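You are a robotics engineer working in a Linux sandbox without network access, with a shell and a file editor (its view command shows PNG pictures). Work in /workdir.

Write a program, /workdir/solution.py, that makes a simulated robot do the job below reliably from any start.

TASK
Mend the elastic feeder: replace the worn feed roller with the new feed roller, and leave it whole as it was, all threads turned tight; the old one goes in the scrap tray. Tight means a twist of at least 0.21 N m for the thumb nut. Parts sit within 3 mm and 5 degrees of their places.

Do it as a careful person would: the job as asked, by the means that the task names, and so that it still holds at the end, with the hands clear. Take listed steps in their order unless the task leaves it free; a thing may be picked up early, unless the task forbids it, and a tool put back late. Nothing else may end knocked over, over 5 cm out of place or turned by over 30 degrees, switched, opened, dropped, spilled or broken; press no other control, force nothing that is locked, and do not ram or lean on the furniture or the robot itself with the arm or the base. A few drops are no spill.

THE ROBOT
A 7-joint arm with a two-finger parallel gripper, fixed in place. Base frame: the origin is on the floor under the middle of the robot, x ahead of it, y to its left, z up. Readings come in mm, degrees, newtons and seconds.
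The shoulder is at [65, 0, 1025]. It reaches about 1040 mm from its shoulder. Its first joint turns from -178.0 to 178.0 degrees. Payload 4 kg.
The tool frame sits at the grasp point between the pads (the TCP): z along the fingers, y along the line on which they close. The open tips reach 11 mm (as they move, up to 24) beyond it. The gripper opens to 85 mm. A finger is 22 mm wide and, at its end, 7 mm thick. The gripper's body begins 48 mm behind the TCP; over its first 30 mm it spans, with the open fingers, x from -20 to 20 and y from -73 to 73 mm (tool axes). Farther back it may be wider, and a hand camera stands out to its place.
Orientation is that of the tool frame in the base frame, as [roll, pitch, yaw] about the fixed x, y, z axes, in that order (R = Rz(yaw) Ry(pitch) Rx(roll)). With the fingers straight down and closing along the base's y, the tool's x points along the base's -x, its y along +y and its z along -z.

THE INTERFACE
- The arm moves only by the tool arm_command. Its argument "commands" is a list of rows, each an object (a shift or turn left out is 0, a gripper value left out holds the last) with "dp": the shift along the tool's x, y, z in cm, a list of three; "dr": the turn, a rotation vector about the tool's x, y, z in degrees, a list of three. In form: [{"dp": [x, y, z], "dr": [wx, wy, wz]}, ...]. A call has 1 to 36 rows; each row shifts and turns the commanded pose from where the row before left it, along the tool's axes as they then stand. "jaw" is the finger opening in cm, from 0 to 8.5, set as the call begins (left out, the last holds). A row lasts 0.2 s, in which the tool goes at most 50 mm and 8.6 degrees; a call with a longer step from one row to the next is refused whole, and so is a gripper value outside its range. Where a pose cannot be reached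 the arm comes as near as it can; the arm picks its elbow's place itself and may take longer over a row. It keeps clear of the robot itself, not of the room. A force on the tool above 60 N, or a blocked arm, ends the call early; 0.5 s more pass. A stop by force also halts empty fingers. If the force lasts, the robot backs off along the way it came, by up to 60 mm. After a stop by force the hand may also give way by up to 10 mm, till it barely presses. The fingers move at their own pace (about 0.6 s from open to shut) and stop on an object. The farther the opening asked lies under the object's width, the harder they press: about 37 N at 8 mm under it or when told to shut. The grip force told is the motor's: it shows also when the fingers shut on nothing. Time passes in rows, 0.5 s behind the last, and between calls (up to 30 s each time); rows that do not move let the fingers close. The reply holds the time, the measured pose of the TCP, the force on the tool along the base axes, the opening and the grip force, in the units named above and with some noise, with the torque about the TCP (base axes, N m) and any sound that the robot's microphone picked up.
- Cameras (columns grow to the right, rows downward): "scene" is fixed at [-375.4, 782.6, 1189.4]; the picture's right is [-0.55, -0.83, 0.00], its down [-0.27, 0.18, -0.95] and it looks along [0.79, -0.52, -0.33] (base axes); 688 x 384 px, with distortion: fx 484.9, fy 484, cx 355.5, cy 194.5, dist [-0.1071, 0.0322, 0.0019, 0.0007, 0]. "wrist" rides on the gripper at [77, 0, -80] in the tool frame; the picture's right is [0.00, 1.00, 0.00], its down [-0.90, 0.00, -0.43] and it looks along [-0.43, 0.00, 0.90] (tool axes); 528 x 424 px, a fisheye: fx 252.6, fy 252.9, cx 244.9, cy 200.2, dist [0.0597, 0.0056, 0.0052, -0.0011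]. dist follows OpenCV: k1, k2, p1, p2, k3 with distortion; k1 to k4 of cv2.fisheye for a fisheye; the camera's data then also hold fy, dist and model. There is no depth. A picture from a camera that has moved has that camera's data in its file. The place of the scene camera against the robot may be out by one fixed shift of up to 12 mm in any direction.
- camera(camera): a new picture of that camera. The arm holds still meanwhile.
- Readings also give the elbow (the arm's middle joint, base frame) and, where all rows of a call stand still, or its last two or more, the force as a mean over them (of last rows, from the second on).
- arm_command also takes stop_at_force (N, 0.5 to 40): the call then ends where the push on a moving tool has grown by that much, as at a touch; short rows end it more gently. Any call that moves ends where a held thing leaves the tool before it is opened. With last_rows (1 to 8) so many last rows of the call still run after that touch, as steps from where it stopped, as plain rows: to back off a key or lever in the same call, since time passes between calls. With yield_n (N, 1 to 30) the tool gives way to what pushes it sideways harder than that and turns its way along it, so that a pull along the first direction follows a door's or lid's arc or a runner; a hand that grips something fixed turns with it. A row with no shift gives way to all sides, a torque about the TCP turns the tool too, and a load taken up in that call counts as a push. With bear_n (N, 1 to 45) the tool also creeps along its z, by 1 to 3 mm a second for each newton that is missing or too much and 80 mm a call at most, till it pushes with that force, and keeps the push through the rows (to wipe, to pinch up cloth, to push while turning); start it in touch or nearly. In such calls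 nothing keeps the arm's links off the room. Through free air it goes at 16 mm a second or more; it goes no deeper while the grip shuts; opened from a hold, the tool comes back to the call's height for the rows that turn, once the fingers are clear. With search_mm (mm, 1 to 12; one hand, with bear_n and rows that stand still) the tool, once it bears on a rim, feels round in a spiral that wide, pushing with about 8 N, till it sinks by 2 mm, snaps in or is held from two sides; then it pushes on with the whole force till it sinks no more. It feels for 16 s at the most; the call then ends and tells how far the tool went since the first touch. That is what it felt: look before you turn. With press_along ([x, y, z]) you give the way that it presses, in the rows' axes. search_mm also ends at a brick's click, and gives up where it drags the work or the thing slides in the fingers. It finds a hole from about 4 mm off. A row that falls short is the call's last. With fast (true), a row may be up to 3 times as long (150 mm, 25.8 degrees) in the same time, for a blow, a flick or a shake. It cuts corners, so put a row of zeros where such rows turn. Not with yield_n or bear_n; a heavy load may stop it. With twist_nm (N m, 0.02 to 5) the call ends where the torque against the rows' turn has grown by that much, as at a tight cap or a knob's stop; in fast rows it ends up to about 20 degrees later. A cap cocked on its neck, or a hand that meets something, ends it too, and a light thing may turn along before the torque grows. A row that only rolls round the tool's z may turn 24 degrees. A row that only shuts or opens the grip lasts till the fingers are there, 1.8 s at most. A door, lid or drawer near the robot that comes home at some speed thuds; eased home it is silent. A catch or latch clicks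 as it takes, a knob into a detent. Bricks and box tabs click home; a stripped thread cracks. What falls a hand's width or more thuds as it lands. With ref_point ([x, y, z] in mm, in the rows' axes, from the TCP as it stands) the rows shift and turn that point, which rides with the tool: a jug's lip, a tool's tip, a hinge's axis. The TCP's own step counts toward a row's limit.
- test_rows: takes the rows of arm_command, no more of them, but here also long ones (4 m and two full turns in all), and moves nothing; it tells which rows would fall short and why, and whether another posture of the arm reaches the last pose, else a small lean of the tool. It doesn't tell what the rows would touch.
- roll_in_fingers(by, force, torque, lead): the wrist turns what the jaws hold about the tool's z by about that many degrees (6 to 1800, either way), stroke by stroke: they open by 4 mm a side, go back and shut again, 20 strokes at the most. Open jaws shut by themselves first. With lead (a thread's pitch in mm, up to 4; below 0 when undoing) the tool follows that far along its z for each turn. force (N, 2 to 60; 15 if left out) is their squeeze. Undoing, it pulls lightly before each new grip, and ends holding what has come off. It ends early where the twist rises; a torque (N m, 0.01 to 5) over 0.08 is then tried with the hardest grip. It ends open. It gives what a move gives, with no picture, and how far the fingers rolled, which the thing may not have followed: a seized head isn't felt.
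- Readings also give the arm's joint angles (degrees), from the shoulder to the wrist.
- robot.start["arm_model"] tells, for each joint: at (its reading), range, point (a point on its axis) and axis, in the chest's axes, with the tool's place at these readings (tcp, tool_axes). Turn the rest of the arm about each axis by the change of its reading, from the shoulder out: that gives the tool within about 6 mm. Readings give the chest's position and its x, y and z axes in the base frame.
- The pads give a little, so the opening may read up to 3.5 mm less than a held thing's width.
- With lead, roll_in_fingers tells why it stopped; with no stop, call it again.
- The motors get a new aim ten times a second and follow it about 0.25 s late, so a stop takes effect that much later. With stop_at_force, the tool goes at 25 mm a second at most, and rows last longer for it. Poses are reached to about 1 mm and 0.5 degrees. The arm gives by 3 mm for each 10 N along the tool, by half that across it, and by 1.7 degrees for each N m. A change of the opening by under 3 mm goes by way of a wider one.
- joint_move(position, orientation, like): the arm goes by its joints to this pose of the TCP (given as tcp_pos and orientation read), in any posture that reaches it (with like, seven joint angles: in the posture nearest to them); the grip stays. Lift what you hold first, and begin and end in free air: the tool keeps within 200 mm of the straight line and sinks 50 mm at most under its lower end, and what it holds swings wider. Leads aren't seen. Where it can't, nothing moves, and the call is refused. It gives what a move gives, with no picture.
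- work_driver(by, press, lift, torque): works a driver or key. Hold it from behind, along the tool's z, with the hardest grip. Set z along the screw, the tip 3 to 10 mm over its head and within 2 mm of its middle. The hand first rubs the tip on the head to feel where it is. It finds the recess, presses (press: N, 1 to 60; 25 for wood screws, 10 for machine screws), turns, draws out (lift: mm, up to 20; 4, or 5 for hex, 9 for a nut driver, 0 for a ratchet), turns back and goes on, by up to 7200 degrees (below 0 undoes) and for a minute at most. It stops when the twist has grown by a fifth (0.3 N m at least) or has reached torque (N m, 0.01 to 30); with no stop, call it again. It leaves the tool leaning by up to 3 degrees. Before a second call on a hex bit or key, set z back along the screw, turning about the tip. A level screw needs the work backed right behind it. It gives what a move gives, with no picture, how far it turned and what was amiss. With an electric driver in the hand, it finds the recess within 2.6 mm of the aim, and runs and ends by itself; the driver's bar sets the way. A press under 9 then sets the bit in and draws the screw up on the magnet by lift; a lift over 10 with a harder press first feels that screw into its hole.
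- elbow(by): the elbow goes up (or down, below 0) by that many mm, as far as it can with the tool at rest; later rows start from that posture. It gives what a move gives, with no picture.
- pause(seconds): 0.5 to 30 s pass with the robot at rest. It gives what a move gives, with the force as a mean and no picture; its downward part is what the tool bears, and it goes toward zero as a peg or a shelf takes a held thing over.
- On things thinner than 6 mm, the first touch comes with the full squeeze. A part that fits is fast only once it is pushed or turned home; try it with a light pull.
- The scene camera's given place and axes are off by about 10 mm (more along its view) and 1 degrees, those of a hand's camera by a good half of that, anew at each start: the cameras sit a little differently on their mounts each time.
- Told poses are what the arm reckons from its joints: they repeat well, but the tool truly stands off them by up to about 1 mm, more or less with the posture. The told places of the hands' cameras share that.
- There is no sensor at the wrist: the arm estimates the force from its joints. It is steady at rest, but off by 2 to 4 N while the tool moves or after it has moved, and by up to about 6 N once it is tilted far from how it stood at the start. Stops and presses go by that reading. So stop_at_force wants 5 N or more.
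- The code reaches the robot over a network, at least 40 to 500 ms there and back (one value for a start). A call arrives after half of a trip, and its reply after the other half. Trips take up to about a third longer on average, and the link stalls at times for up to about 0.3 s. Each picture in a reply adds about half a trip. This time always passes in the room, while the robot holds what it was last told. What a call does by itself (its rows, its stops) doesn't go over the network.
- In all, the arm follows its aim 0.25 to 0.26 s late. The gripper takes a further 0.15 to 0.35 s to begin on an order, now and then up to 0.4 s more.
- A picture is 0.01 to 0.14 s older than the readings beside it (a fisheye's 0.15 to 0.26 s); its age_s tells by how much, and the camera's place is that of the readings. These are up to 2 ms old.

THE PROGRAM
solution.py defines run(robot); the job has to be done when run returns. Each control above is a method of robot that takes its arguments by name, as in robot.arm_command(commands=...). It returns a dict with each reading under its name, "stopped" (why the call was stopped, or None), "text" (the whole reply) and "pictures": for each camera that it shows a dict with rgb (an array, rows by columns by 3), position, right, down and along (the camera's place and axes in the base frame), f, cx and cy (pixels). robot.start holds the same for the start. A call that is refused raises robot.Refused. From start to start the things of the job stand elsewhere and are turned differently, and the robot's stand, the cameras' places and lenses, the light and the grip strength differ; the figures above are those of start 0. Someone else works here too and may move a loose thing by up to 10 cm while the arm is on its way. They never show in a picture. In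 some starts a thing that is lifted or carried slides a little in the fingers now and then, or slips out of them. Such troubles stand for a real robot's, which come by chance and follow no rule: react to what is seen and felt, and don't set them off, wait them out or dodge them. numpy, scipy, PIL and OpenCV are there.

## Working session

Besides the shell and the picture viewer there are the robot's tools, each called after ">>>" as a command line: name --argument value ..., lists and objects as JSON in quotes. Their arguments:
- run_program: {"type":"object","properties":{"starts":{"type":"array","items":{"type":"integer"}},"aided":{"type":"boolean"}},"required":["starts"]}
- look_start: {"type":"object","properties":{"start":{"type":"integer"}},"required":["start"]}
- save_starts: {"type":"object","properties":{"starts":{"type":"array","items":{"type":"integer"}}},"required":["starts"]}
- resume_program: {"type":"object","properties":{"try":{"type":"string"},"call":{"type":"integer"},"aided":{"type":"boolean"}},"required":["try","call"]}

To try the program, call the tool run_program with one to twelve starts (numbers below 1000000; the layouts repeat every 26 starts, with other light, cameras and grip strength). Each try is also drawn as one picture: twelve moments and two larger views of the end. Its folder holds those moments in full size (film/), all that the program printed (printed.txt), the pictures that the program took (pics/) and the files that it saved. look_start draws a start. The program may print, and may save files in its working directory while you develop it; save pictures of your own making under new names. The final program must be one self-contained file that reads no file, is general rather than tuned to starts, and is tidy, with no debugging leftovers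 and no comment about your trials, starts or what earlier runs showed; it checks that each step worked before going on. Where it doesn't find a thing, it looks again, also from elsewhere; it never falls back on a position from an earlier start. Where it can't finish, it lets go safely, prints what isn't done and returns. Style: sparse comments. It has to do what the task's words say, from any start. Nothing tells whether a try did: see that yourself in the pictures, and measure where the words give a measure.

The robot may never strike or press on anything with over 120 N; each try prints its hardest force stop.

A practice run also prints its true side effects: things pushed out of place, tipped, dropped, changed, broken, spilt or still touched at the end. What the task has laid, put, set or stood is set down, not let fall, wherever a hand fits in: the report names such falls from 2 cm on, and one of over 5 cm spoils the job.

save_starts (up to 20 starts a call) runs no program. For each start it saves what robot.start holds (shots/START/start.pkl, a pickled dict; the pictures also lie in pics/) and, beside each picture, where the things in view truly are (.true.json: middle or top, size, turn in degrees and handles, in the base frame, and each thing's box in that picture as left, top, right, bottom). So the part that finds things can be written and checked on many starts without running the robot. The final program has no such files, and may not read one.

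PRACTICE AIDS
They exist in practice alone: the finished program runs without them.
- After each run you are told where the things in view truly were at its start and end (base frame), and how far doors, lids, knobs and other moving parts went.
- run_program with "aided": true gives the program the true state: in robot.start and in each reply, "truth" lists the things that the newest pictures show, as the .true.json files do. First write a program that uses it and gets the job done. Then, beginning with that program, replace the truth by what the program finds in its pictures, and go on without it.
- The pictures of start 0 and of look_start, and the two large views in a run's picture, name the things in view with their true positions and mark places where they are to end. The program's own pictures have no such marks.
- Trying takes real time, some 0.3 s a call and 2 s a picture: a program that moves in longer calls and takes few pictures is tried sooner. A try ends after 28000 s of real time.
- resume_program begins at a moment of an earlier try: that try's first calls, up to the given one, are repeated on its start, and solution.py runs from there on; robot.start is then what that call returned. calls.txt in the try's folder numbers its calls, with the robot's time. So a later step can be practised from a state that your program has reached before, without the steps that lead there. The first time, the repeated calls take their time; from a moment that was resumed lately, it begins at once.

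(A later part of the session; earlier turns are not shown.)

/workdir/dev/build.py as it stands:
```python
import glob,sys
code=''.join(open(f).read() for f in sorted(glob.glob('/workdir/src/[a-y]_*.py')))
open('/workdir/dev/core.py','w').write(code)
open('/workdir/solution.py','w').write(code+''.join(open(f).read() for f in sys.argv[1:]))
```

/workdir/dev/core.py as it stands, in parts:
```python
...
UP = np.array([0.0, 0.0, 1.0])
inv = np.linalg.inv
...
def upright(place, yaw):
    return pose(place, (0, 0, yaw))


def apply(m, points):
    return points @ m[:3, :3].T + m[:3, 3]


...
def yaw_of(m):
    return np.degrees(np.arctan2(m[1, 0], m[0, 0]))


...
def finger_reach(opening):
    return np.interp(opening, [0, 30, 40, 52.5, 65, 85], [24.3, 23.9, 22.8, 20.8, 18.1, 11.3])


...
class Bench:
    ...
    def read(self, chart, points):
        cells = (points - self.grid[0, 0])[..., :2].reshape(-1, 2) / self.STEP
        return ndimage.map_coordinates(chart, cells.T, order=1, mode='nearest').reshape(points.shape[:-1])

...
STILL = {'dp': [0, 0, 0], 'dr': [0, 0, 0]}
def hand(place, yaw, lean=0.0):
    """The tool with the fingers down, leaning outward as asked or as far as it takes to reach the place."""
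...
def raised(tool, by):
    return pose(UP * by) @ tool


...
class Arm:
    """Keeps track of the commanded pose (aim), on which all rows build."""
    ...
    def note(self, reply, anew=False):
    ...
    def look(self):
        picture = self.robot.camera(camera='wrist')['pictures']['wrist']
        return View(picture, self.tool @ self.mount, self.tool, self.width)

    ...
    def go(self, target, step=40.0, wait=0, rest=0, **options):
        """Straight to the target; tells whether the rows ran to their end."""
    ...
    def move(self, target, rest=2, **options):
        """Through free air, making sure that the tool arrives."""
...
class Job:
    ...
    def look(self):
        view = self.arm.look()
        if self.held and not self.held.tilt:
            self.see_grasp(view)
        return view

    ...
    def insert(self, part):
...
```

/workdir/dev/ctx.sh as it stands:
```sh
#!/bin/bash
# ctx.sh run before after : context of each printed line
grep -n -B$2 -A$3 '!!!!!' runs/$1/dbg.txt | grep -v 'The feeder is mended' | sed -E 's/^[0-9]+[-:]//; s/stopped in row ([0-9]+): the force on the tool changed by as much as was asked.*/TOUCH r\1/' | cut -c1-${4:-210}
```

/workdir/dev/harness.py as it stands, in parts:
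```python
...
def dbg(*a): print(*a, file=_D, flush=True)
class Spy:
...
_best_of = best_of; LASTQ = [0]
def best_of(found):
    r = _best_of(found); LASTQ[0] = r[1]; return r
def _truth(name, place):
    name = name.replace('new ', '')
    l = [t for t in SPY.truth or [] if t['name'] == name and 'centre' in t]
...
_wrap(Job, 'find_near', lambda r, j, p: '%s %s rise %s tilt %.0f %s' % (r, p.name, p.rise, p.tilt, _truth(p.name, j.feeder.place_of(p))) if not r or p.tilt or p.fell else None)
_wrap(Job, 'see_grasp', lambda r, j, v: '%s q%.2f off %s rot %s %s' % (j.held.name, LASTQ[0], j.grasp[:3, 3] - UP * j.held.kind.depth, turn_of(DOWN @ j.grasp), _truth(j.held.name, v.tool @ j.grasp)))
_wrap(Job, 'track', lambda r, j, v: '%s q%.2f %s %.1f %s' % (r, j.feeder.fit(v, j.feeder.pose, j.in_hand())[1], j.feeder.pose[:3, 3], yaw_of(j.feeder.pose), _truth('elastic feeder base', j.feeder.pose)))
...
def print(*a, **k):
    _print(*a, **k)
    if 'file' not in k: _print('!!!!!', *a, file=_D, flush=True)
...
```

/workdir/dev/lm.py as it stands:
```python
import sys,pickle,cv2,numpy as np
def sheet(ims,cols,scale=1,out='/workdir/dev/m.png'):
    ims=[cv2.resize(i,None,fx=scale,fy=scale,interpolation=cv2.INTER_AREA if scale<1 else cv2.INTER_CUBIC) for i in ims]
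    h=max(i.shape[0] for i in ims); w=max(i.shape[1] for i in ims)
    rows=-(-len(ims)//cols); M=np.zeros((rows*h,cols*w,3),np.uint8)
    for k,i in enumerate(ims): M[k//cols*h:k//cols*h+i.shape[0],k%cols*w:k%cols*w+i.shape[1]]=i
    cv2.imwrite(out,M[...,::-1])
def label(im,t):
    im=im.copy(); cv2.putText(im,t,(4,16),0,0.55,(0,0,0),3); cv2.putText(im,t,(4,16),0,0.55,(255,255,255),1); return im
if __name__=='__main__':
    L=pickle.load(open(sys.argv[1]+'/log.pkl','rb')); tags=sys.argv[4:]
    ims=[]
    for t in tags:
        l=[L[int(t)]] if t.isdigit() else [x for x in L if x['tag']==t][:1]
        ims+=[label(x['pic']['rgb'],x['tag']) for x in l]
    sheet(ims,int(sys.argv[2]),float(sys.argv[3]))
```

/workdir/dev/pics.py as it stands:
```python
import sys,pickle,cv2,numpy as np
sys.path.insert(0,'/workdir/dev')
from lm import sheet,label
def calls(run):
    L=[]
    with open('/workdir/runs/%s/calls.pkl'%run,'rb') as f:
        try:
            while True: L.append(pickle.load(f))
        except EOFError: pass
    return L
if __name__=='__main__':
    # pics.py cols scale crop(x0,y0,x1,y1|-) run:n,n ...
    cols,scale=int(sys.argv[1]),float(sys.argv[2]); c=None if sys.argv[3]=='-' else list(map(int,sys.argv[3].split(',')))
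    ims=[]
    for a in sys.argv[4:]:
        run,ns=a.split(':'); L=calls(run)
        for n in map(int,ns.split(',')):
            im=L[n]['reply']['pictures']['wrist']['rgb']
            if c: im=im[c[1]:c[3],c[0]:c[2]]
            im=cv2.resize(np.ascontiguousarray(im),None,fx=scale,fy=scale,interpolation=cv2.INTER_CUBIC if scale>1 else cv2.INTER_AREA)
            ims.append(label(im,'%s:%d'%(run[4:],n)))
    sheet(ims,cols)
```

>>> run_program --starts '[3,4,6,8]' --aided true

```text
start 3: the program ran to its end; ended at 467 s after 152 calls; force stops 0; side effects: none; picture: runs/019_start3/film.png
truly, at the start (base frame, mm): elastic feeder base middle [369.0, 474.0, 754.0], turned 10.0 degrees; feed roller middle [443.0, 323.0, 719.0], turned 25.0 degrees; pinch roller middle [389.0, 477.0, 735.0], turned 10.0 degrees; bearing plate middle [369.0, 474.0, 758.0], turned 10.0 degrees; top plate middle [369.0, 474.0, 781.0], turned 10.0 degrees; hand wheel middle [349.0, 470.0, 794.0], turned 10.0 degrees; thumb nut middle [292.0, 460.0, 792.0], turned 10.0 degrees; thumb nut middle [446.0, 487.0, 792.0], turned 10.0 degrees; worn feed roller middle [349.0, 470.0, 735.0], turned 10.0 degrees; scrap top [595.0, 280.0, 708.0], turned -120.0 degrees; scrap tray middle [595.0, 280.0, 720.0], turned -120.0 degrees
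truly, at the end (base frame, mm): elastic feeder base middle [369.0, 474.0, 754.0], turned 10.0 degrees; feed roller middle [443.0, 323.0, 719.0], turned 25.0 degrees; pinch roller middle [389.0, 477.0, 735.0], turned 10.0 degrees; bearing plate middle [369.0, 474.0, 758.0], turned 10.0 degrees; gear middle [349.0, 470.0, 768.0], turned 10.0 degrees; gear middle [389.0, 477.0, 768.0], turned 18.0 degrees; top plate middle [349.0, 537.0, 719.0], turned 10.0 degrees; hand wheel middle [369.0, 348.0, 713.0], turned 9.0 degrees; thumb nut middle [198.0, 488.0, 711.0], turned 55.0 degrees; thumb nut middle [319.0, 344.0, 711.0], turned 35.0 degrees; worn feed roller middle [349.0, 470.0, 735.0], turned 10.0 degrees; scrap top [595.0, 280.0, 708.0], turned -120.0 degrees; iron plug middle [163.0, 643.0, 725.0], turned 135.0 degrees
hand wheel: it slipped (test); trying again
top plate: it slipped (test); trying again
Stopped: it found no way there; nothing moved. Not done: take off the top plate; take off the gear; take off the gear; take off the bearing plate; put the worn roller in the tray; fit the new feed roller; fit the bearing plate; fit the gear; fit the gear; fit the top plate; fit the thumb nut; fit the thumb nut; fit the hand wheel; put the feeder back in its place

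start 4: the program ran to its end; ended at 795 s after 309 calls; force stops 0; side effects: none; picture: runs/019_start4/film.png
truly, at the start (base frame, mm): elastic feeder base middle [500.0, 381.0, 754.0], turned -26.0 degrees; feed roller middle [670.0, 276.0, 719.0], turned 15.0 degrees; pinch roller middle [518.0, 372.0, 735.0], turned -26.0 degrees; bearing plate middle [500.0, 381.0, 758.0], turned -26.0 degrees; gear middle [481.0, 390.0, 768.0], turned -26.0 degrees; gear middle [518.0, 372.0, 768.0], turned -18.0 degrees; top plate middle [500.0, 381.0, 781.0], turned -26.0 degrees; hand wheel middle [481.0, 390.0, 794.0], turned -26.0 degrees; thumb nut middle [430.0, 415.0, 792.0], turned -26.0 degrees; thumb nut middle [570.0, 347.0, 792.0], turned -26.0 degrees; worn feed roller middle [481.0, 390.0, 735.0], turned -26.0 degrees; scrap top [757.0, 177.0, 708.0], turned -45.0 degrees
truly, at the end (base frame, mm): elastic feeder base middle [499.0, 380.0, 754.0], turned -25.0 degrees; feed roller middle [480.0, 389.0, 735.0], turned -25.0 degrees; pinch roller middle [517.0, 371.0, 735.0], turned -25.0 degrees; bearing plate middle [499.0, 380.0, 758.0], turned 155.0 degrees; gear middle [480.0, 389.0, 768.0], turned -104.0 degrees; gear middle [517.0, 371.0, 768.0], turned 5.0 degrees; top plate middle [537.0, 453.0, 708.0], turned -25.0 degrees; hand wheel middle [540.0, 251.0, 713.0], turned -71.0 degrees; thumb nut middle [470.0, 286.0, 711.0], turned -89.0 degrees; thumb nut middle [600.0, 247.0, 711.0], turned -1.0 degrees; worn feed roller middle [758.0, 176.0, 723.0], turned 104.0 degrees; scrap top [757.0, 177.0, 708.0], turned -45.0 degrees; poly mailer middle [649.0, 692.0, 734.0], its own corners [[883.0, 633.0, 733.0], [614.0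, 929.0, 735.0], [415.0, 750.0, 733.0], [685.0, 454.0, 733.0]], 100% lying open; banded mailer bundle middle [651.0, 693.0, 718.0], turned 131.0 degrees; iron plug middle [233.0, 643.0, 725.0], turned 135.0 degrees; scrap tray middle [757.0, 177.0, 720.0], turned -45.0 degrees
bearing plate: it slipped from the fingers; trying again
gear: it slipped (test); trying again
gear: it slipped (test); trying again
top plate: it slipped (test); trying again
top plate: something is in the way of the fingers; trying again
top plate: something is in the way of the fingers; trying again
top plate: something is in the way of the fingers; trying again
top plate: something is in the way of the fingers; trying again
top plate: something is in the way of the fingers; trying again
Stopped: the top plate cannot be brought to its place. Not done: fit the top plate; fit the thumb nut; fit the thumb nut; fit the hand wheel; put the feeder back in its place

start 6: the program ran to its end; ended at 1530 s after 597 calls; force stops 0; side effects: none; picture: runs/019_start6/film.png
truly, at the start (base frame, mm): elastic feeder base middle [635.0, -39.0, 754.0], turned -145.0 degrees; feed roller middle [532.0, -220.0, 719.0], turned -154.0 degrees; pinch roller middle [618.0, -51.0, 735.0], turned -145.0 degrees; bearing plate middle [635.0, -39.0, 758.0], turned -145.0 degrees; top plate middle [635.0, -39.0, 781.0], turned -145.0 degrees; hand wheel middle [652.0, -27.0, 794.0], turned -145.0 degrees; thumb nut middle [699.0, 6.0, 792.0], turned -145.0 degrees; thumb nut middle [571.0, -83.0, 792.0], turned -145.0 degrees; worn feed roller middle [652.0, -27.0, 735.0], turned -145.0 degrees; scrap top [292.0, -251.0, 708.0], turned -95.0 degrees
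truly, at the end (base frame, mm): elastic feeder base middle [635.0, -39.0, 754.0], turned -145.0 degrees; feed roller middle [652.0, -27.0, 735.0], turned -65.0 degrees; pinch roller middle [618.0, -51.0, 735.0], turned -145.0 degrees; bearing plate middle [635.0, -39.0, 758.0], turned -145.0 degrees; gear middle [652.0, -27.0, 768.0], turned -146.0 degrees; gear middle [630.0, -41.0, 782.0], turned -69.0 degrees; top plate middle [578.0, 72.0, 708.0], turned -145.0 degrees; hand wheel middle [466.0, -262.0, 713.0], turned -145.0 degrees; thumb nut middle [649.0, -186.0, 711.0], turned 144.0 degrees; thumb nut middle [547.0, -130.0, 711.0], turned -156.0 degrees; worn feed roller middle [302.0, -261.0, 723.0], turned 156.0 degrees; scrap top [292.0, -251.0, 708.0], turned -95.0 degrees; iron plug middle [785.0, 191.0, 725.0], turned 45.0 degrees
thumb nut: it slipped (test); trying again
thumb nut: it slipped (test); trying again
gear: it slipped (test); trying again
worn feed roller: it slipped from the fingers; trying again
worn feed roller: it slipped (test); trying again
gear: it slipped (test); trying again
gear: it slipped (test); trying again
top plate: it does not go on; trying again
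top plate: it does not go on; trying again
top plate: it does not go on; trying again
top plate: it does not go on; trying again
top plate: it does not go on; trying again
top plate: it does not go on; trying again
Stopped: the top plate cannot be brought to its place. Not done: fit the top plate; fit the thumb nut; fit the thumb nut; fit the hand wheel; put the feeder back in its place

start 8: the program ran to its end; ended at 803 s after 329 calls; force stops 0; side effects: ef worn was dropped, not set down; picture: runs/019_start8/film.png
truly, at the start (base frame, mm): elastic feeder base middle [491.0, -149.0, 754.0], turned -157.0 degrees; feed roller middle [313.0, -113.0, 719.0], turned -152.0 degrees; pinch roller middle [473.0, -157.0, 735.0], turned -157.0 degrees; bearing plate middle [491.0, -149.0, 758.0], turned -157.0 degrees; top plate middle [491.0, -149.0, 781.0], turned -157.0 degrees; hand wheel middle [510.0, -141.0, 794.0], turned -157.0 degrees; thumb nut middle [563.0, -118.0, 792.0], turned -157.0 degrees; thumb nut middle [420.0, -180.0, 792.0], turned -157.0 degrees; worn feed roller middle [510.0, -141.0, 735.0], turned -157.0 degrees; scrap top [318.0, -332.0, 708.0], turned -135.0 degrees; scrap tray middle [318.0, -332.0, 720.0], turned -135.0 degrees; leaflet middle [76.0, -533.0, 837.0], turned -129.0 degrees
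truly, at the end (base frame, mm): elastic feeder base middle [491.0, -150.0, 754.0], turned -157.0 degrees; feed roller middle [510.0, -141.0, 735.0], turned -85.0 degrees; pinch roller middle [473.0, -158.0, 735.0], turned -157.0 degrees; bearing plate middle [492.0, -150.0, 758.0], turned -157.0 degrees; gear middle [511.0, -142.0, 768.0], turned -158.0 degrees; gear middle [472.0, -158.0, 768.0], turned -157.0 degrees; top plate middle [458.0, -74.0, 716.0], turned -156.0 degrees; hand wheel middle [638.0, -40.0, 713.0], turned -158.0 degrees; thumb nut middle [602.0, 31.0, 711.0], turned -53.0 degrees; thumb nut middle [439.0, -279.0, 711.0], turned -4.0 degrees; worn feed roller middle [429.0, -224.0, 735.0], turned -177.0 degrees; scrap top [318.0, -333.0, 708.0], turned -135.0 degrees; scrap tray middle [318.0, -333.0, 720.0], turned -135.0 degrees
hand wheel: it slipped (test); trying again
thumb nut: it slipped (test); trying again
top plate: it slipped (test); trying again
gear: it slipped (test); trying again
worn feed roller: it slipped (test); trying again
gear: it slipped (test); trying again
top plate: it slipped (test); trying again
top plate: something is in the way of the fingers; trying again
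top plate: something is in the way of the fingers; trying again
top plate: something is in the way of the fingers; trying again
top plate: something is in the way of the fingers; trying again
top plate: something is in the way of the fingers; trying again
Stopped: the top plate cannot be brought to its place. Not done: fit the top plate; fit the thumb nut; fit the thumb nut; fit the hand wheel; put the feeder back in its place
```

```bash
cd /workdir && dev/ctx.sh 019_start3 2 22 170 | tail -48
```

```text
     # find_near True hand wheel rise None tilt 0 true [369.0, 348.0, 713.0] err [-0.3 -0.2  0.2] yaw 9.0/10.1 tilt 0 
===== take off the thumb nut real 85
 39 92 travel/travel/move n=6 jaw=4.4 [291.8, 459.9, 846.5] [179.9, 0.1, 10.1] F [0.5, -0.6, 1.5] w 43.6 j7 -52   
 40 pic vantages/look/look
     # track True q0.59 [368.9 473.3 704.2] 10.0 true [369.0, 474.0, 754.0] err [-0.1 -0.7  0.7] yaw 10.0/10.0 tilt 0 
     # recognise thumb nut q0.60 [292.1 460.  785.4] true [292.0, 460.0, 792.0] err [ 0.1 -0.   0.9] yaw 10.0/10.0 tilt 0 
 41 94 travel/travel/move n=3 [291.8, 460.0, 846.5] [179.9, 0.1, 10.1] F [-0.3, -2.0, 2.0] w 44.0 j7 -52   
 42 97 unscrew/reach_nut/roll n=9 [292.3, 460.6, 847.0] [-179.8, 0.0, -110.7] F [0.2, -0.1, 2.5] w 44.0 j7 -133   
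 43 98 unscrew/reach_nut/move n=1 [292.1, 460.3, 846.5] [-179.9, -0.1, -110.3] F [0.1, 0.3, 1.6] w 43.6 j7 -133   
 44 101 unscrew/reach_nut/reach_down n=8 sf=10 [292.1, 460.3, 811.2] [-179.9, -0.1, -110.4] F [-1.1, -0.9, 2.8] w 43.6 j7 -132   
 45 108 pick/unscrew/roll n=18 jaw=2.0 [292.2, 460.0, 811.7] [180.0, 0.0, -126.4] F [-1.2, -0.4, -2.2] w 30.0 j7 126   
 46 115 pick/unscrew/roll n=18 jaw=3.8 [291.6, 460.7, 812.5] [180.0, -0.1, -110.6] F [-0.2, -1.7, 2.0] w 37.6 j7 -128   
 47 121 pick/unscrew/roll n=18 jaw=2.6 [291.9, 459.8, 813.0] [-179.9, -0.1, -126.5] F [-1.3, -0.3, 1.0] w 28.8 j7 128   
 48 128 pick/unscrew/roll n=18 jaw=3.8 [291.8, 459.7, 815.2] [-179.8, 0.0, -110.9] F [-1.0, 1.3, 1.9] w 38.4 j7 -130   
 49 135 pick/unscrew/roll n=18 jaw=2.6 [292.0, 459.6, 815.3] [180.0, -0.1, -126.5] F [-1.6, -0.8, -0.2] w 30.0 j7 126   
 50 141 pick/unscrew/roll n=18 jaw=3.8 [292.1, 460.3, 815.9] [-179.7, 0.0, -110.5] F [0.1, -1.0, -0.1] w 38.4 j7 -133   
 51 148 pick/unscrew/roll n=18 jaw=2.6 [292.0, 460.1, 817.1] [180.0, -0.2, -126.3] F [-2.5, -2.0, 0.1] w 29.2 j7 124   
--
108 365 park/travel/jaws n=1 jaw=5.8 [349.1, 533.9, 844.6] [180.0, 0.0, 10.0] F [-0.9, -0.8, 1.9] w 58.4 j7 -72  {'heard': 'thud'} 
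109 367 park/travel/move n=6 [349.0, 533.9, 844.6] [180.0, 0.0, 10.0] F [0.9, 0.1, 1.7] w 58.4 j7 -72   
!!!!! top plate: it slipped (test); trying again
110 369 recover/release/open_round n=5 jaw=7.24 [349.1, 533.9, 844.6] [180.0, 0.0, 10.0] F [-0.9, -1.6, 1.5] w 72.4 j7 -72   
111 370 recover/release/rise n=1 [349.1, 533.7, 846.8] [180.0, 0.0, 10.0] F [-0.4, -1.2, 0.3] w 72.4 j7 -72   
     # hand_yaw top plate 10 (was None) az 62 
112 373 travel/travel/move n=3 jaw=6.6 [349.1, 533.6, 846.7] [180.0, 0.0, 10.0] F [-1.3, -1.3, 0.1] w 66.4 j7 -72   
113 pic vantages/look/look
     # recognise top plate q0.32 NONE (4s)
114 379 travel/travel/move n=4 jaw=6.6 [349.6, 533.3, 927.4] [-179.9, 0.0, 10.0] F [-0.9, 0.6, 0.6] w 66.4 j7 -70   
115 pic vantages/look/look
     # recognise top plate q0.32 NONE 
116 383 travel/travel/move n=2 [360.6, 469.2, 926.9] [-179.9, 0.0, 10.0] F [0.6, -1.0, 2.5] w 66.4 j7 -69   
117 385 travel/travel/move n=3 jaw=6.6 [359.9, 469.2, 886.9] [180.0, 0.0, 9.9] F [0.6, -1.5, 0.3] w 66.4 j7 -71   
118 pic vantages/look/look
     # recognise top plate q0.30 NONE 
119 390 travel/travel/move n=6 jaw=6.6 [337.6, 597.4, 886.3] [180.0, 0.0, 10.0] F [0.5, 0.2, 0.4] w 66.4 j7 -69   
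120 pic vantages/look/look
     # recognise top plate q0.26 NONE 
     # ranked 0.5 []
     # find_near False top plate rise None tilt 0 true [349.0, 537.0, 719.0] err - yaw 10.0/10.0 tilt 27 (22s)
121 395 locate/survey/move n=4 [338.5, 598.4, 1025.9] [-179.8, 0.0, 10.0] F [0.2, 0.2, -0.2] w 66.4 j7 -60   
122 400 locate/survey/swing  [393.0, 221.0, 1025.2] [-179.8, -13.8, 33.7] F [-0.3, 0.8, 0.1] w 66.4 j7 -2   
123 402 survey/swing/move n=3 [393.0, 221.4, 1025.1] [-179.8, -13.7, 33.7] F [-0.4, 0.7, -0.4] w 66.4 j7 -2   
124 pic locate/survey/look
--
149 464 survey/swing/move n=3 [153.2, 389.4, 1024.9] [-179.9, -13.7, 76.6] F [-1.4, -0.2, -1.4] w 66.4 j7 -3   
150 pic locate/survey/look
!!!!! Stopped: it found no way there; nothing moved. Not done: take off the top plate; take off the gear; take off the gear; take off the bearing plate; put the worn roll
152 466 withdraw n=2 jaw=8.5 [152.9, 389.4, 1025.6] [-179.8, -0.2, 76.6] F [-0.5, -0.7, 3.8] w 85.2 j7 -6   
```

```bash
cd /workdir && grep -A26 'DROP worn' runs/019_start8/dbg.txt | cut -c1-190; echo; grep -A14 'DROP gear' runs/019_start6/dbg.txt | tail -16 | cut -c1-190
```

```text
     # DROP worn feed roller at [ 88.   42.5 157.8]
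165 441 vantages/travel/jaws n=1 jaw=4.6 [428.0, -223.8, 862.7] [-179.9, 0.0, 4.1] F [1.1, 0.9, 1.1] w 46.5 j7 3  {'heard': 'thud'} 
166 443 vantages/travel/move n=6 [428.0, -223.8, 862.7] [-179.9, 0.0, 4.1] F [0.6, 0.1, 1.0] w 46.5 j7 3   
!!!!! worn feed roller: it slipped (test); trying again
167 445 recover/release/open_round n=5 jaw=6.05 [428.0, -223.9, 863.9] [-179.9, 0.0, 4.1] F [-0.5, 0.0, -0.7] w 61.3 j7 3   
     # hand_yaw worn feed roller 23 (was None) az -31 
168 446 travel/travel/move n=3 [428.8, -224.0, 864.2] [179.9, -0.1, 23.7] F [0.3, -0.8, 0.4] w 61.3 j7 19   
169 447 travel/travel/move n=1 [427.8, -223.9, 861.6] [180.0, 0.0, 23.6] F [0.1, 0.5, -0.1] w 61.3 j7 19   
170 448 travel/travel/move n=3 jaw=5.4 [427.7, -224.2, 846.2] [-180.0, 0.0, 23.1] F [0.6, -0.7, 1.9] w 54.0 j7 17   
171 pic vantages/look/look
     # track True q0.66 [ 491.4 -149.9  704.2] -156.6 true [491.0, -149.0, 754.0] err [ 0.4 -0.9  0.7] yaw -157.0/-156.6 tilt 0 
     # recognise worn feed roller q0.88 [ 314.2 -113.9  704.2] true [429.0, -224.0, 735.0] err [-114.8  110.1  -15.8] yaw -177.0/4.1 tilt 0 
     # hand_yaw worn feed roller 6 (was None) az -24 
     # passable NO 
172 450 travel/travel/move n=5 [428.1, -224.2, 1028.9] [-179.8, 0.0, 23.2] F [0.9, 0.3, 0.3] w 54.3 j7 29   
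173 452 travel/travel/move n=4 [314.6, -114.2, 1027.8] [-180.0, 0.0, 6.0] F [-0.6, 1.1, 0.7] w 54.3 j7 36   
174 453 travel/travel/move n=1 [314.2, -113.7, 1030.4] [-179.8, 0.0, 5.5] F [0.7, 0.3, 1.3] w 54.3 j7 36   
     # passable NO 
175 462 travel/travel/move n=7 jaw=5.4 sf=15 [314.1, -113.6, 847.9] [-179.8, 0.0, 5.5] F [0.4, -0.9, 0.8] w 54.3 j7 -6   
176 463 travel/travel/move n=3 jaw=5.4 sf=15 [313.9, -113.4, 845.9] [-179.8, 0.0, 6.0] F [2.3, -0.3, 0.0] w 54.0 j7 -6   
177 pic vantages/look/look
     # recognise worn feed roller q0.75 [ 314.1 -113.1  704.2] true [429.0, -224.0, 735.0] err [-114.9  110.9  -15.8] yaw -177.0/4.1 tilt 0 
     # find_near True worn feed roller rise None tilt 0 true [429.0, -224.0, 735.0] err [-114.9  110.9  -15.8] yaw -177.0/4.1 tilt 0 (10s)
     # hand_yaw worn feed roller 6 (was None) az -24 
178 464 travel/travel/move n=3 jaw=5.4 [313.9, -113.4, 845.9] [-179.8, 0.0, 6.0] F [1.8, 0.2, -0.3] w 54.0 j7 -6   
179 469 pick/reach_down n=21 sf=10 [313.4, -112.9, 743.5] [-179.8, 0.0, 6.1] F [0.6, -0.8, -0.5] w 54.0 j7 -32   
180 471 pick/grip/jaws n=1 jaw=3.1 [313.5, -113.0, 743.8] [-179.8, 0.0, 6.0] F [-0.5, -0.5, -0.1] w 39.2 j7 -32   

--
     # DROP gear at [-20.5   0.  142.3]
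291 699 vantages/travel/jaws n=1 jaw=4.6 [653.2, -27.2, 847.8] [180.0, -0.1, 34.9] F [0.5, 0.4, -1.6] w 46.4 j7 11   
292 701 vantages/travel/move n=6 [653.2, -27.2, 847.9] [180.0, -0.1, 34.9] F [0.3, 0.4, -2.0] w 46.4 j7 11   
!!!!! gear: it slipped (test); trying again
293 703 recover/release/open_round n=5 jaw=6.04 [653.2, -27.2, 847.9] [180.0, -0.1, 34.9] F [0.7, 0.2, -1.9] w 60.5 j7 11   
     # hand_yaw gear 35 (was -40.29105424658405) az -3 
294 704 travel/travel/move n=3 jaw=5.4 [652.8, -28.2, 848.0] [180.0, -0.1, 34.9] F [1.3, -0.3, -1.2] w 54.4 j7 11   
295 pic vantages/look/look
     # track True q0.60 [636.2 -38.3 705. ] -145.2 true [635.0, -39.0, 754.0] err [1.2 0.7 1.5] yaw -145.0/-145.2 tilt 0 
     # recognise gear q0.50 [653.  -26.6 763.1] true [652.0, -27.0, 768.0] err [1.  0.4 1.1] yaw -146.0/-145.8 tilt 0 
     # find_near True gear rise 0.0 tilt 0 true [652.0, -27.0, 768.0] err [1.1 0.4 1. ] yaw -146.0/-145.2 tilt 0 
296 706 travel/travel/move n=3 jaw=5.4 [652.9, -27.2, 847.9] [180.0, -0.1, 34.9] F [-0.6, -0.1, -0.2] w 54.4 j7 11   
297 709 pick/reach_down n=13 sf=10 [653.2, -27.3, 787.6] [180.0, -0.1, 34.9] F [0.1, 0.8, 0.0] w 54.4 j7 9   
298 711 pick/grip/jaws n=1 jaw=3.1 [653.2, -27.0, 788.4] [180.0, -0.1, 34.9] F [0.0, 0.6, 0.3] w 39.2 j7 9   
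299 714 pick/rise n=13 sf=14 [653.1, -27.1, 848.3] [180.0, -0.1, 34.9] F [-0.6, -0.5, -0.7] w 39.2 j7 11   
```

```bash
cd /workdir && grep -n 'DROP gear' runs/019_start6/dbg.txt | tail -1; awk '/DROP gear/{n++} n==3' runs/019_start6/dbg.txt | head -24 | cut -c1-170; python - <<'E'
import sys; sys.path.insert(0,'dev')
from pics import calls
L=calls('019_start3'); print([t for t in L[115]['reply']['truth'] if t['name']=='top plate'])
E
grep -n -A12 'DROP top' runs/019_start4/dbg.txt runs/019_start8/dbg.txt | grep 'DROP\|pic\|recog' | cut -c1-200; sed -n 110,113p runs/019_start3/calls.txt | cut -c1-150
```

```text
454:     # DROP gear at [-20.5   0.  142.3]
     # DROP gear at [-20.5   0.  142.3]
291 699 vantages/travel/jaws n=1 jaw=4.6 [653.2, -27.2, 847.8] [180.0, -0.1, 34.9] F [0.5, 0.4, -1.6] w 46.4 j7 11   
292 701 vantages/travel/move n=6 [653.2, -27.2, 847.9] [180.0, -0.1, 34.9] F [0.3, 0.4, -2.0] w 46.4 j7 11   
!!!!! gear: it slipped (test); trying again
293 703 recover/release/open_round n=5 jaw=6.04 [653.2, -27.2, 847.9] [180.0, -0.1, 34.9] F [0.7, 0.2, -1.9] w 60.5 j7 11   
     # hand_yaw gear 35 (was -40.29105424658405) az -3 
294 704 travel/travel/move n=3 jaw=5.4 [652.8, -28.2, 848.0] [180.0, -0.1, 34.9] F [1.3, -0.3, -1.2] w 54.4 j7 11   
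295 pic vantages/look/look
     # track True q0.60 [636.2 -38.3 705. ] -145.2 true [635.0, -39.0, 754.0] err [1.2 0.7 1.5] yaw -145.0/-145.2 tilt 0 
     # recognise gear q0.50 [653.  -26.6 763.1] true [652.0, -27.0, 768.0] err [1.  0.4 1.1] yaw -146.0/-145.8 tilt 0 
     # find_near True gear rise 0.0 tilt 0 true [652.0, -27.0, 768.0] err [1.1 0.4 1. ] yaw -146.0/-145.2 tilt 0 
296 706 travel/travel/move n=3 jaw=5.4 [652.9, -27.2, 847.9] [180.0, -0.1, 34.9] F [-0.6, -0.1, -0.2] w 54.4 j7 11   
297 709 pick/reach_down n=13 sf=10 [653.2, -27.3, 787.6] [180.0, -0.1, 34.9] F [0.1, 0.8, 0.0] w 54.4 j7 9   
298 711 pick/grip/jaws n=1 jaw=3.1 [653.2, -27.0, 788.4] [180.0, -0.1, 34.9] F [0.0, 0.6, 0.3] w 39.2 j7 9   
299 714 pick/rise n=13 sf=14 [653.1, -27.1, 848.3] [180.0, -0.1, 34.9] F [-0.6, -0.5, -0.7] w 39.2 j7 11   
300 715 travel/travel/move n=3 [653.1, -27.2, 847.9] [180.0, -0.1, 34.9] F [-0.8, -0.8, -1.0] w 39.2 j7 11   
301 pic vantages/look/look
     # see_grasp gear q0.00 off [-0.3  0.1  1.3] rot [-0.   0.  -1.4] true [652.0, -28.0, 828.0] err [0.9 0.6 0.3] yaw -147.0/33.5 tilt 0 
     # track True q0.61 [636.5 -38.1 705. ] -145.3 true [635.0, -39.0, 754.0] err [1.5 0.9 1.5] yaw -145.0/-145.3 tilt 0 
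302 717 insert/move n=3 [653.5, -27.4, 843.2] [-180.0, -0.1, 35.9] F [-0.2, -0.7, 0.3] w 39.2 j7 12   
303 719 insert/lower n=24 sf=5 [653.2, -27.0, 828.9] [-180.0, -0.1, 35.9] F [-1.1, 0.1, -2.2] w 39.2 j7 11 stopped in row 9: the force on the tool changed by as much as w
     # lower left 40.3 
304 728 insert/feel_down n=2 bear_n=6 search_mm=4 [651.9, -27.2, 788.4] [179.8, -1.0, 35.9] F [0.2, 0.9, -0.5] w 39.2 j7 10 stopped in row 2: it sank and bears again, or 
305 730 insert/release/open_round n=5 jaw=5.4 [651.9, -27.3, 789.4] [179.8, -1.0, 35.9] F [-0.7, 1.1, -1.3] w 54.4 j7 10   
[{'name': 'top plate', 'centre': [349.0, 537.0, 719.0], 'size': [190.0, 52.0, 8.0], 'yaw': 10.0, 'tilt': 27, 'foot_top_z': [704.0, 735.0]}]
runs/019_start4/dbg.txt:408:     # DROP top plate at [  0.   80.  139.9]
runs/019_start4/dbg.txt-417-276 pic vantages/look/look
runs/019_start4/dbg.txt-418-     # recognise top plate q0.32 NONE (3s)
runs/019_start4/dbg.txt-420-278 pic vantages/look/look
runs/019_start8/dbg.txt:154:     # DROP top plate at [ -43.  -123.6  139.9]
runs/019_start8/dbg.txt-162-114 pic vantages/look/look
runs/019_start8/dbg.txt-163-     # recognise top plate q0.72 [481.7 -19.5 704.2] true [482.0, -19.0, 708.0] err [-0.3 -0.5  0.2] yaw -157.0/23.4 tilt 0 
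runs/019_start8/dbg.txt:459:     # DROP top plate at [  0.  -80.  139.9]
runs/019_start8/dbg.txt-467-300 pic vantages/look/look
runs/019_start8/dbg.txt-468-     # recognise top plate q0.45 [459.  -74.5 704.2] true [458.0, -74.0, 716.0] err - yaw -156.0/24.4 tilt 18 (4s)
110 369.3 s arm_command
111 370.5 s arm_command
112 372.6 s arm_command
113 373.1 s camera
```

```bash
cd /workdir && awk '/DROP gear/{n++} n==2' runs/019_start6/dbg.txt | sed -E 's/stopped in row ([0-9]+): the force on the tool changed by as much as was asked.*/TOUCH r\1/; s/\[-?1[78][0-9.]+, [-0-9.]+, [-0-9.]+\] //' | grep -v 'travel/move' | head -40 | cut -c1-150; grep -c 'see_grasp.*q0.[0-2]' runs/019*/dbg.txt; grep 'see_grasp.*q0.[0-3]' runs/019*/dbg.txt | cut -c1-120
```

```text
     # DROP gear at [ 20.5   0.  142.3]
254 638 vantages/travel/jaws n=1 jaw=4.6 [619.7, -49.1, 847.5] F [0.6, 1.2, -0.8] w 46.4 j7 10   
!!!!! gear: it slipped (test); trying again
256 642 recover/release/open_round n=5 jaw=6.04 [619.7, -49.1, 847.5] F [0.4, 1.3, -0.9] w 60.5 j7 10   
     # hand_yaw gear 35 (was None) az -5 
258 pic vantages/look/look
     # track True q0.68 [636.2 -38.2 705. ] -145.2 true [635.0, -39.0, 754.0] err [1.2 0.8 1.5] yaw -145.0/-145.2 tilt 0 
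     # recognise gear q0.36 NONE 
260 pic vantages/look/look
     # track True q0.68 [636.5 -37.7 705. ] -145.2 true [635.0, -39.0, 754.0] err [1.5 1.3 1.5] yaw -145.0/-145.2 tilt 0 
     # recognise gear q0.54 [616.8 -48.  763. ] true [619.0, -49.0, 785.0] err - yaw -123.0/37.6 tilt 27 
     # find_near True gear rise None tilt 0 true [619.0, -49.0, 785.0] err - yaw -123.0/37.6 tilt 27 (5s)
     # hand_yaw gear 35 (was None) az -5 
262 652 pick/reach_down n=13 sf=10 [617.1, -48.1, 787.1] F [0.8, 0.2, 0.2] w 54.4 j7 7   
263 654 pick/grip/jaws n=1 jaw=3.1 [617.9, -49.0, 788.7] F [2.3, -2.0, 1.1] w 40.8 j7 7   
264 655 pick/rise n=5 [616.9, -47.7, 847.8] F [-1.0, 1.2, -1.0] w 40.3 j7 9   
266 pic vantages/look/look
     # see_grasp gear q0.00 off [0. 0. 0.] rot [0. 0. 0.] true [620.0, -48.0, 844.0] err - yaw -120.0/34.8 tilt 25 
     # track True q0.67 [636.3 -38.4 705. ] -145.3 true [635.0, -39.0, 754.0] err [1.3 0.6 1.5] yaw -145.0/-145.3 tilt 0 
267 658 insert/move n=3 [619.5, -49.7, 841.3] F [-0.9, -0.1, -0.2] w 40.3 j7 3   
268 663 insert/lower n=24 sf=5 [618.8, -49.5, 789.0] F [-1.5, 1.6, -0.8] w 40.3 j7 2 TOUCH r24
     # lower left 1.7 (4s)
269 665 insert/release/open_round n=5 jaw=5.4 [619.3, -49.5, 789.4] F [-0.4, 0.9, -0.4] w 54.1 j7 2   
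270 666 insert/release/rise n=2 [619.4, -50.5, 848.1] F [-0.4, -0.4, -1.8] w 54.1 j7 4   
272 pic vantages/look/look
     # track True q0.70 [636.1 -38.3 705. ] -145.3 true [635.0, -39.0, 754.0] err [1.1 0.7 1.5] yaw -145.0/-145.3 tilt 0 
     # recognise gear q0.41 [587.4 -24.5 721. ] true [619.0, -49.0, 785.0] err - yaw -126.0/-137.6 tilt 26 
     # hand_yaw gear 35 (was None) az -3 
274 pic vantages/look/look
     # track True q0.62 [636.1 -38.6 705. ] -145.3 true [635.0, -39.0, 754.0] err [1.1 0.4 1.5] yaw -145.0/-145.3 tilt 0 
     # recognise gear q0.34 NONE 
276 pic vantages/look/look
     # track True q0.73 [636.5 -37.7 705. ] -145.2 true [635.0, -39.0, 754.0] err [1.5 1.3 1.5] yaw -145.0/-145.2 tilt 0 
     # recognise gear q0.48 [620.2 -51.6 763. ] true [619.0, -49.0, 785.0] err - yaw -126.0/-134.6 tilt 26 
279 pic vantages/look/look
     # track True q0.70 [636.3 -38.3 705. ] -145.2 true [635.0, -39.0, 754.0] err [1.3 0.7 1.5] yaw -145.0/-145.2 tilt 0 
     # recognise gear q0.36 NONE 
281 pic vantages/look/look
     # track True q0.71 [636.3 -38.  705. ] -145.3 true [635.0, -39.0, 754.0] err [1.3 1.  1.5] yaw -145.0/-145.3 tilt 0 
     # recognise gear q0.50 [619.3 -49.4 762.9] true [619.0, -49.0, 785.0] err - yaw -126.0/-141.3 tilt 26 
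runs/019_start3/dbg.txt:2
runs/019_start4/dbg.txt:13
runs/019_start6/dbg.txt:52
runs/019_start8/dbg.txt:9
runs/019_start3/dbg.txt:     # see_grasp thumb nut q0.21 off [-0.9 -0.   1.3] rot [0. 0. 0.] true [199.0, 489.0, 829.0] 
runs/019_start3/dbg.txt:     # see_grasp thumb nut q0.21 off [-2.2  0.   2.3] rot [-0. -0. -0.] true [317.0, 343.0, 828.
runs/019_start4/dbg.txt:     # see_grasp hand wheel q0.19 off [ 0.4  0.1 -0.4] rot [-0.  0.  0.] true [541.0, 250.0, 832
runs/019_start4/dbg.txt:     # see_grasp thumb nut q0.20 off [-0.8  0.1  2.5] rot [ 0. -0.  0.] true [469.0, 287.0, 827.
runs/019_start4/dbg.txt:     # see_grasp thumb nut q0.24 off [-1.  -0.   2.8] rot [-0. -0. -0.] true [600.0, 247.0, 828.
runs/019_start4/dbg.txt:     # see_grasp top plate q0.00 off [-0.8 -0.   0.3] rot [ 0.  -0.   0.1] true [465.0, 532.0, 8
runs/019_start4/dbg.txt:     # see_grasp gear q0.00 off [-0.6  0.   0.3] rot [-0.  -0.   0.3] true [390.0, 517.0, 827.0]
runs/019_start4/dbg.txt:     # see_grasp gear q0.00 off [-1.1  0.   0.2] rot [0.  0.  7.2] true [404.0, 316.0, 828.0] er
runs/019_start4/dbg.txt:     # see_grasp bearing plate q0.00 off [ 0.9 -0.1 -0.4] rot [-0.   0.  -0.1] true [320.0, 465.
runs/019_start4/dbg.txt:     # see_grasp worn feed roller q0.00 off [-0.2  0.1  0.8] rot [-0.  0.  0.] true [751.0, 179.
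runs/019_start4/dbg.txt:     # see_grasp new feed roller q0.00 off [-1.7 -0.   1.2] rot [-0.  0. -0.] true [481.0, 391.0
runs/019_start4/dbg.txt:     # see_grasp bearing plate q0.00 off [-0.3 -0.   0.2] rot [0.  0.  0.1] true [464.0, 310.0, 
runs/019_start4/dbg.txt:     # see_grasp bearing plate q0.00 off [-0.4 -0.   4.2] rot [-0.   0.   0.1] true [499.0, 381.
runs/019_start4/dbg.txt:     # see_grasp gear q0.00 off [-0.5 -0.  -0.1] rot [-0.  -0.   4.1] true [518.0, 372.0, 828.0]
runs/019_start4/dbg.txt:     # see_grasp gear q0.00 off [ 0.3 -0.   0.1] rot [0.  0.  5.3] true [483.0, 389.0, 828.0] er
runs/019_start6/dbg.txt:     # see_grasp hand wheel q0.14 off [-0.2  0.1  0.1] rot [ 0. -0.  0.] true [466.0, -263.0, 83
runs/019_start6/dbg.txt:     # see_grasp top plate q0.00 off [-0.3  0.1  0.4] rot [0.  0.  0.2] true [585.0, 75.0, 826.0
runs/019_start6/dbg.txt:     # see_grasp gear q0.00 off [-1.4  0.1  0.7] rot [ 0. -0.  0.] true [595.0, 156.0, 828.0] er
runs/019_start6/dbg.txt:     # see_grasp bearing plate q0.00 off [0.3 0.1 0. ] rot [ 0.  -0.  -0.2] true [466.0, -104.0,
runs/019_start6/dbg.txt:     # see_grasp worn feed roller q0.00 off [-3.1  0.1 -1.1] rot [ 0. -0.  0.] true [296.0, -257
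runs/019_start6/dbg.txt:     # see_grasp new feed roller q0.00 off [-2.   0.1  0.7] rot [ 0. -0. -0.] true [649.0, -28.0
runs/019_start6/dbg.txt:     # see_grasp bearing plate q0.00 off [-1.7  0.1  1.6] rot [0.  0.  0.3] true [588.0, 26.0, 8
runs/019_start6/dbg.txt:     # see_grasp bearing plate q0.00 off [-1.8  0.2  1.3] rot [-0.  -0.   0.3] true [633.0, -39.
runs/019_start6/dbg.txt:     # see_grasp gear q0.00 off [0. 0. 0.] rot [0. 0. 0.] true [620.0, -48.0, 844.0] err - yaw -
runs/019_start6/dbg.txt:     # see_grasp gear q0.00 off [-0.3  0.1  1.3] rot [-0.   0.  -1.4] true [652.0, -28.0, 828.0]
runs/019_start6/dbg.txt:     # see_grasp top plate q0.00 off [-0.5  0.1  0.8] rot [ 0.  -0.  -0.1] true [590.0, 26.0, 82
runs/019_start6/dbg.txt:     # see_grasp top plate q0.00 off [-0.5  0.1  0.9] rot [-0.   0.  -0.1] true [635.0, -39.0, 8
runs/019_start6/dbg.txt:     # see_grasp top plate q0.00 off [-0.6  0.2  0.7] rot [ 0.   0.  -0.1] true [590.0, 27.0, 82
runs/019_start6/dbg.txt:     # see_grasp top plate q0.00 off [-0.5  0.1  0.9] rot [ 0.  -0.  -0.1] true [635.0, -39.0, 8
runs/019_start6/dbg.txt:     # see_grasp top plate q0.00 off [-0.5  0.2  0.7] rot [-0.  0.  0.] true [589.0, 27.0, 825.0
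runs/019_start6/dbg.txt:     # see_grasp top plate q0.00 off [-0.5  0.2  0.7] rot [-0.  0. -0.] true [634.0, -38.0, 825.
runs/019_start6/dbg.txt:     # see_grasp top plate q0.00 off [-0.6  0.1  0.7] rot [0.  0.  0.2] true [585.0, 76.0, 825.0
runs/019_start6/dbg.txt:     # see_grasp top plate q0.00 off [ 0.4  0.1 -0.3] rot [-0.  -0.   0.1] true [589.0, 28.0, 82
runs/019_start6/dbg.txt:     # see_grasp top plate q0.00 off [ 0.5  0.1 -0.1] rot [-0.  -0.   0.1] true [635.0, -38.0, 8
runs/019_start6/dbg.txt:     # see_grasp top plate q0.00 off [ 0.4  0.2 -0.3] rot [0.  0.  0.1] true [590.0, 28.0, 826.0
runs/019_start6/dbg.txt:     # see_grasp top plate q0.00 off [ 0.3  0.1 -0.3] rot [-0.   0.   0.1] true [636.0, -38.0, 8
runs/019_start6/dbg.txt:     # see_grasp top plate q0.00 off [ 0.5  0.2 -0.3] rot [-0.   0.   0.1] true [591.0, 28.0, 82
runs/019_start6/dbg.txt:     # see_grasp top plate q0.00 off [ 0.5  0.1 -0.2] rot [ 0.  -0.   0.1] true [637.0, -38.0, 8
runs/019_start6/dbg.txt:     # see_grasp top plate q0.00 off [-0.2  0.1  2.6] rot [-0.  -0.   0.1] true [570.0, 66.0, 82
runs/019_start6/dbg.txt:     # see_grasp top plate q0.00 off [-0.6  0.2 -0.1] rot [-0.  0.  0.] true [590.0, 27.0, 826.0
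runs/019_start6/dbg.txt:     # see_grasp top plate q0.00 off [-0.6  0.2  0. ] rot [-0.  0.  0.] true [635.0, -39.0, 826.
runs/019_start6/dbg.txt:     # see_grasp top plate q0.00 off [-0.6  0.2 -0.1] rot [ 0. -0.  0.] true [590.0, 27.0, 825.0
runs/019_start6/dbg.txt:     # see_grasp top plate q0.00 off [-0.5  0.1 -0. ] rot [-0.  0.  0.] true [636.0, -39.0, 825.
runs/019_start6/dbg.txt:     # see_grasp top plate q0.00 off [-0.6  0.2 -0.1] rot [ 0. -0.  0.] true [590.0, 26.0, 826.0
runs/019_start6/dbg.txt:     # see_grasp top plate q0.00 off [-0.5  0.2 -0. ] rot [0. 0. 0.] true [635.0, -39.0, 826.0] 
runs/019_start6/dbg.txt:     # see_grasp top plate q0.00 off [-0.5  0.2 -0. ] rot [0.  0.  0.1] true [570.0, 66.0, 826.0
runs/019_start6/dbg.txt:     # see_grasp top plate q0.00 off [-0.9  0.2  0.1] rot [ 0.   0.  -0.1] true [589.0, 27.0, 82
runs/019_start6/dbg.txt:     # see_grasp top plate q0.00 off [-0.8  0.1  0.3] rot [ 0.   0.  -0.1] true [636.0, -39.0, 8
runs/019_start6/dbg.txt:     # see_grasp top plate q0.00 off [-0.9  0.2  0.1] rot [-0. -0. -0.] true [589.0, 27.0, 826.0
runs/019_start6/dbg.txt:     # see_grasp top plate q0.00 off [-0.9  0.1  0.1] rot [-0. -0. -0.] true [636.0, -39.0, 826.
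runs/019_start6/dbg.txt:     # see_grasp top plate q0.00 off [-0.9  0.2 -0.1] rot [0. 0. 0.] true [590.0, 27.0, 826.0] e
runs/019_start6/dbg.txt:     # see_grasp top plate q0.00 off [-0.8  0.1  0.1] rot [0.  0.  0.1] true [635.0, -39.0, 826.
runs/019_start6/dbg.txt:     # see_grasp top plate q0.00 off [-0.8  0.2  0.1] rot [ 0. -0.  0.] true [569.0, 66.0, 826.0
runs/019_start6/dbg.txt:     # see_grasp top plate q0.00 off [ 0.1  0.2 -0.1] rot [-0. -0. -0.] true [590.0, 27.0, 826.0
runs/019_start6/dbg.txt:     # see_grasp top plate q0.00 off [ 0.2  0.2 -0. ] rot [-0. -0. -0.] true [635.0, -39.0, 826.
runs/019_start6/dbg.txt:     # see_grasp top plate q0.00 off [ 0.1  0.2 -0.2] rot [ 0.  0. -0.] true [591.0, 28.0, 825.0
runs/019_start6/dbg.txt:     # see_grasp top plate q0.00 off [ 0.2  0.2 -0.1] rot [0. 0. 0.] true [636.0, -38.0, 825.0] 
runs/019_start6/dbg.txt:     # see_grasp top plate q0.00 off [ 0.1  0.2 -0.3] rot [-0.  0.  0.] true [590.0, 28.0, 826.0
runs/019_start6/dbg.txt:     # see_grasp top plate q0.00 off [ 0.2  0.2 -0. ] rot [ 0. -0.  0.] true [636.0, -38.0, 826.
runs/019_start6/dbg.txt:     # see_grasp top plate q0.00 off [ 0.2  0.2 -0.1] rot [-0.  0.  0.] true [571.0, 66.0, 825.0
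runs/019_start6/dbg.txt:     # see_grasp top plate q0.00 off [-0.6  0.2  0. ] rot [-0.  0.  0.] true [590.0, 27.0, 826.0
runs/019_start6/dbg.txt:     # see_grasp top plate q0.00 off [-0.5  0.2  0.2] rot [-0.  0.  0.] true [636.0, -39.0, 827.
runs/019_start6/dbg.txt:     # see_grasp top plate q0.00 off [-0.6  0.2 -0.1] rot [ 0.  -0.   0.1] true [590.0, 26.0, 82
runs/019_start6/dbg.txt:     # see_grasp top plate q0.00 off [-0.5  0.1  0.1] rot [-0.  -0.   0.1] true [636.0, -39.0, 8
runs/019_start6/dbg.txt:     # see_grasp top plate q0.00 off [-0.6  0.2 -0.1] rot [-0.  -0.   0.1] true [590.0, 27.0, 82
runs/019_start6/dbg.txt:     # see_grasp top plate q0.00 off [-0.6  0.1 -0. ] rot [-0.   0.   0.1] true [636.0, -38.0, 8
runs/019_start6/dbg.txt:     # see_grasp top plate q0.00 off [-0.5  0.2  0. ] rot [-0.  -0.   0.2] true [580.0, 71.0, 82
runs/019_start8/dbg.txt:     # see_grasp thumb nut q0.25 off [-0.3  0.   2. ] rot [-0.  -1.5 -0. ] true [602.0, 31.0, 82
runs/019_start8/dbg.txt:     # see_grasp gear q0.00 off [-1.5  0.2  0.2] rot [0.  0.  7.2] true [655.0, 41.0, 828.0] err
runs/019_start8/dbg.txt:     # see_grasp bearing plate q0.00 off [-0.2  0.1 -0.3] rot [-0.  -0.   0.1] true [507.0, -324
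runs/019_start8/dbg.txt:     # see_grasp worn feed roller q0.00 off [1.  0.  4.1] rot [-0. -0. -0.] true [429.0, -224.0,
runs/019_start8/dbg.txt:     # see_grasp new feed roller q0.00 off [-0.1  0.1 -2.5] rot [ 0.  0. -0.] true [511.0, -141.
runs/019_start8/dbg.txt:     # see_grasp bearing plate q0.00 off [-0.1 -0.   0.7] rot [0.  0.  0.2] true [523.0, -224.0,
runs/019_start8/dbg.txt:     # see_grasp bearing plate q0.00 off [-0.3  0.2  0.5] rot [-0. -0.  0.] true [491.0, -150.0,
runs/019_start8/dbg.txt:     # see_grasp gear q0.00 off [-0.2  0.1  0.4] rot [-0.  -0.   7.1] true [473.0, -158.0, 828.0
runs/019_start8/dbg.txt:     # see_grasp gear q0.00 off [-2.1  0.1 -3.3] rot [ 0.   0.  -0.3] true [509.0, -142.0, 832.0
```

```bash
cd /workdir && python - <<'E'
s=open('dev/harness.py').read()
s=s.replace("r = _best_of(found); LASTQ[0] = r[1]; return r","r = _best_of(found)\n    if r[0] is not None: LASTQ[1:] = LASTQ[:1]; LASTQ[0] = r[1]\n    return r")
s=s.replace("(j.held.name, LASTQ[0], j.grasp","(j.held.name, LASTQ[1 if j.held.kind.hub else 0], j.grasp")
open('dev/harness.py','w').write(s)
E
cat > dev/x_drag.py <<'E'
def run(robot):
    global SPY
    SPY = Spy(robot); arm = Arm(SPY); arm.look()
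    T = lambda n: [t for t in SPY.truth if t['name'] == n][0]
    f, p = T('elastic feeder base'), T('top plate'); F = upright(np.r_[f['centre'][:2], 704], f['yaw'])
    c = np.array(p['centre']); loc = apply(inv(F), c); out = F[:3, 1] * np.sign(loc[1]); yaw = yaw_of(arm.tool)
    dbg('#', loc, p)
    arm.move(hand(np.r_[c[:2], 850], yaw), jaw=0)
    tool = hand(c + UP * (4 + finger_reach(0)), yaw)
    arm.move(raised(tool, 20)); arm.go(raised(tool, -8), step=2.5, stop_at_force=5)
    rows = [{'dp': (arm.aim[:3, :3].T @ out * 0.3).tolist()}] * int((118 - abs(loc[1])) / 3)
    arm.note(SPY.arm_command(commands=[STILL] * 3 + rows, bear_n=8), True)
    arm.move(hand(np.r_[arm.tool[:2, 3], 850], yaw)); arm.look(); p = T('top plate')
    dbg('#', apply(inv(F), np.array(p['centre'])), p)
E
python dev/build.py dev/harness.py dev/x_drag.py
```

```text
(no output)
```

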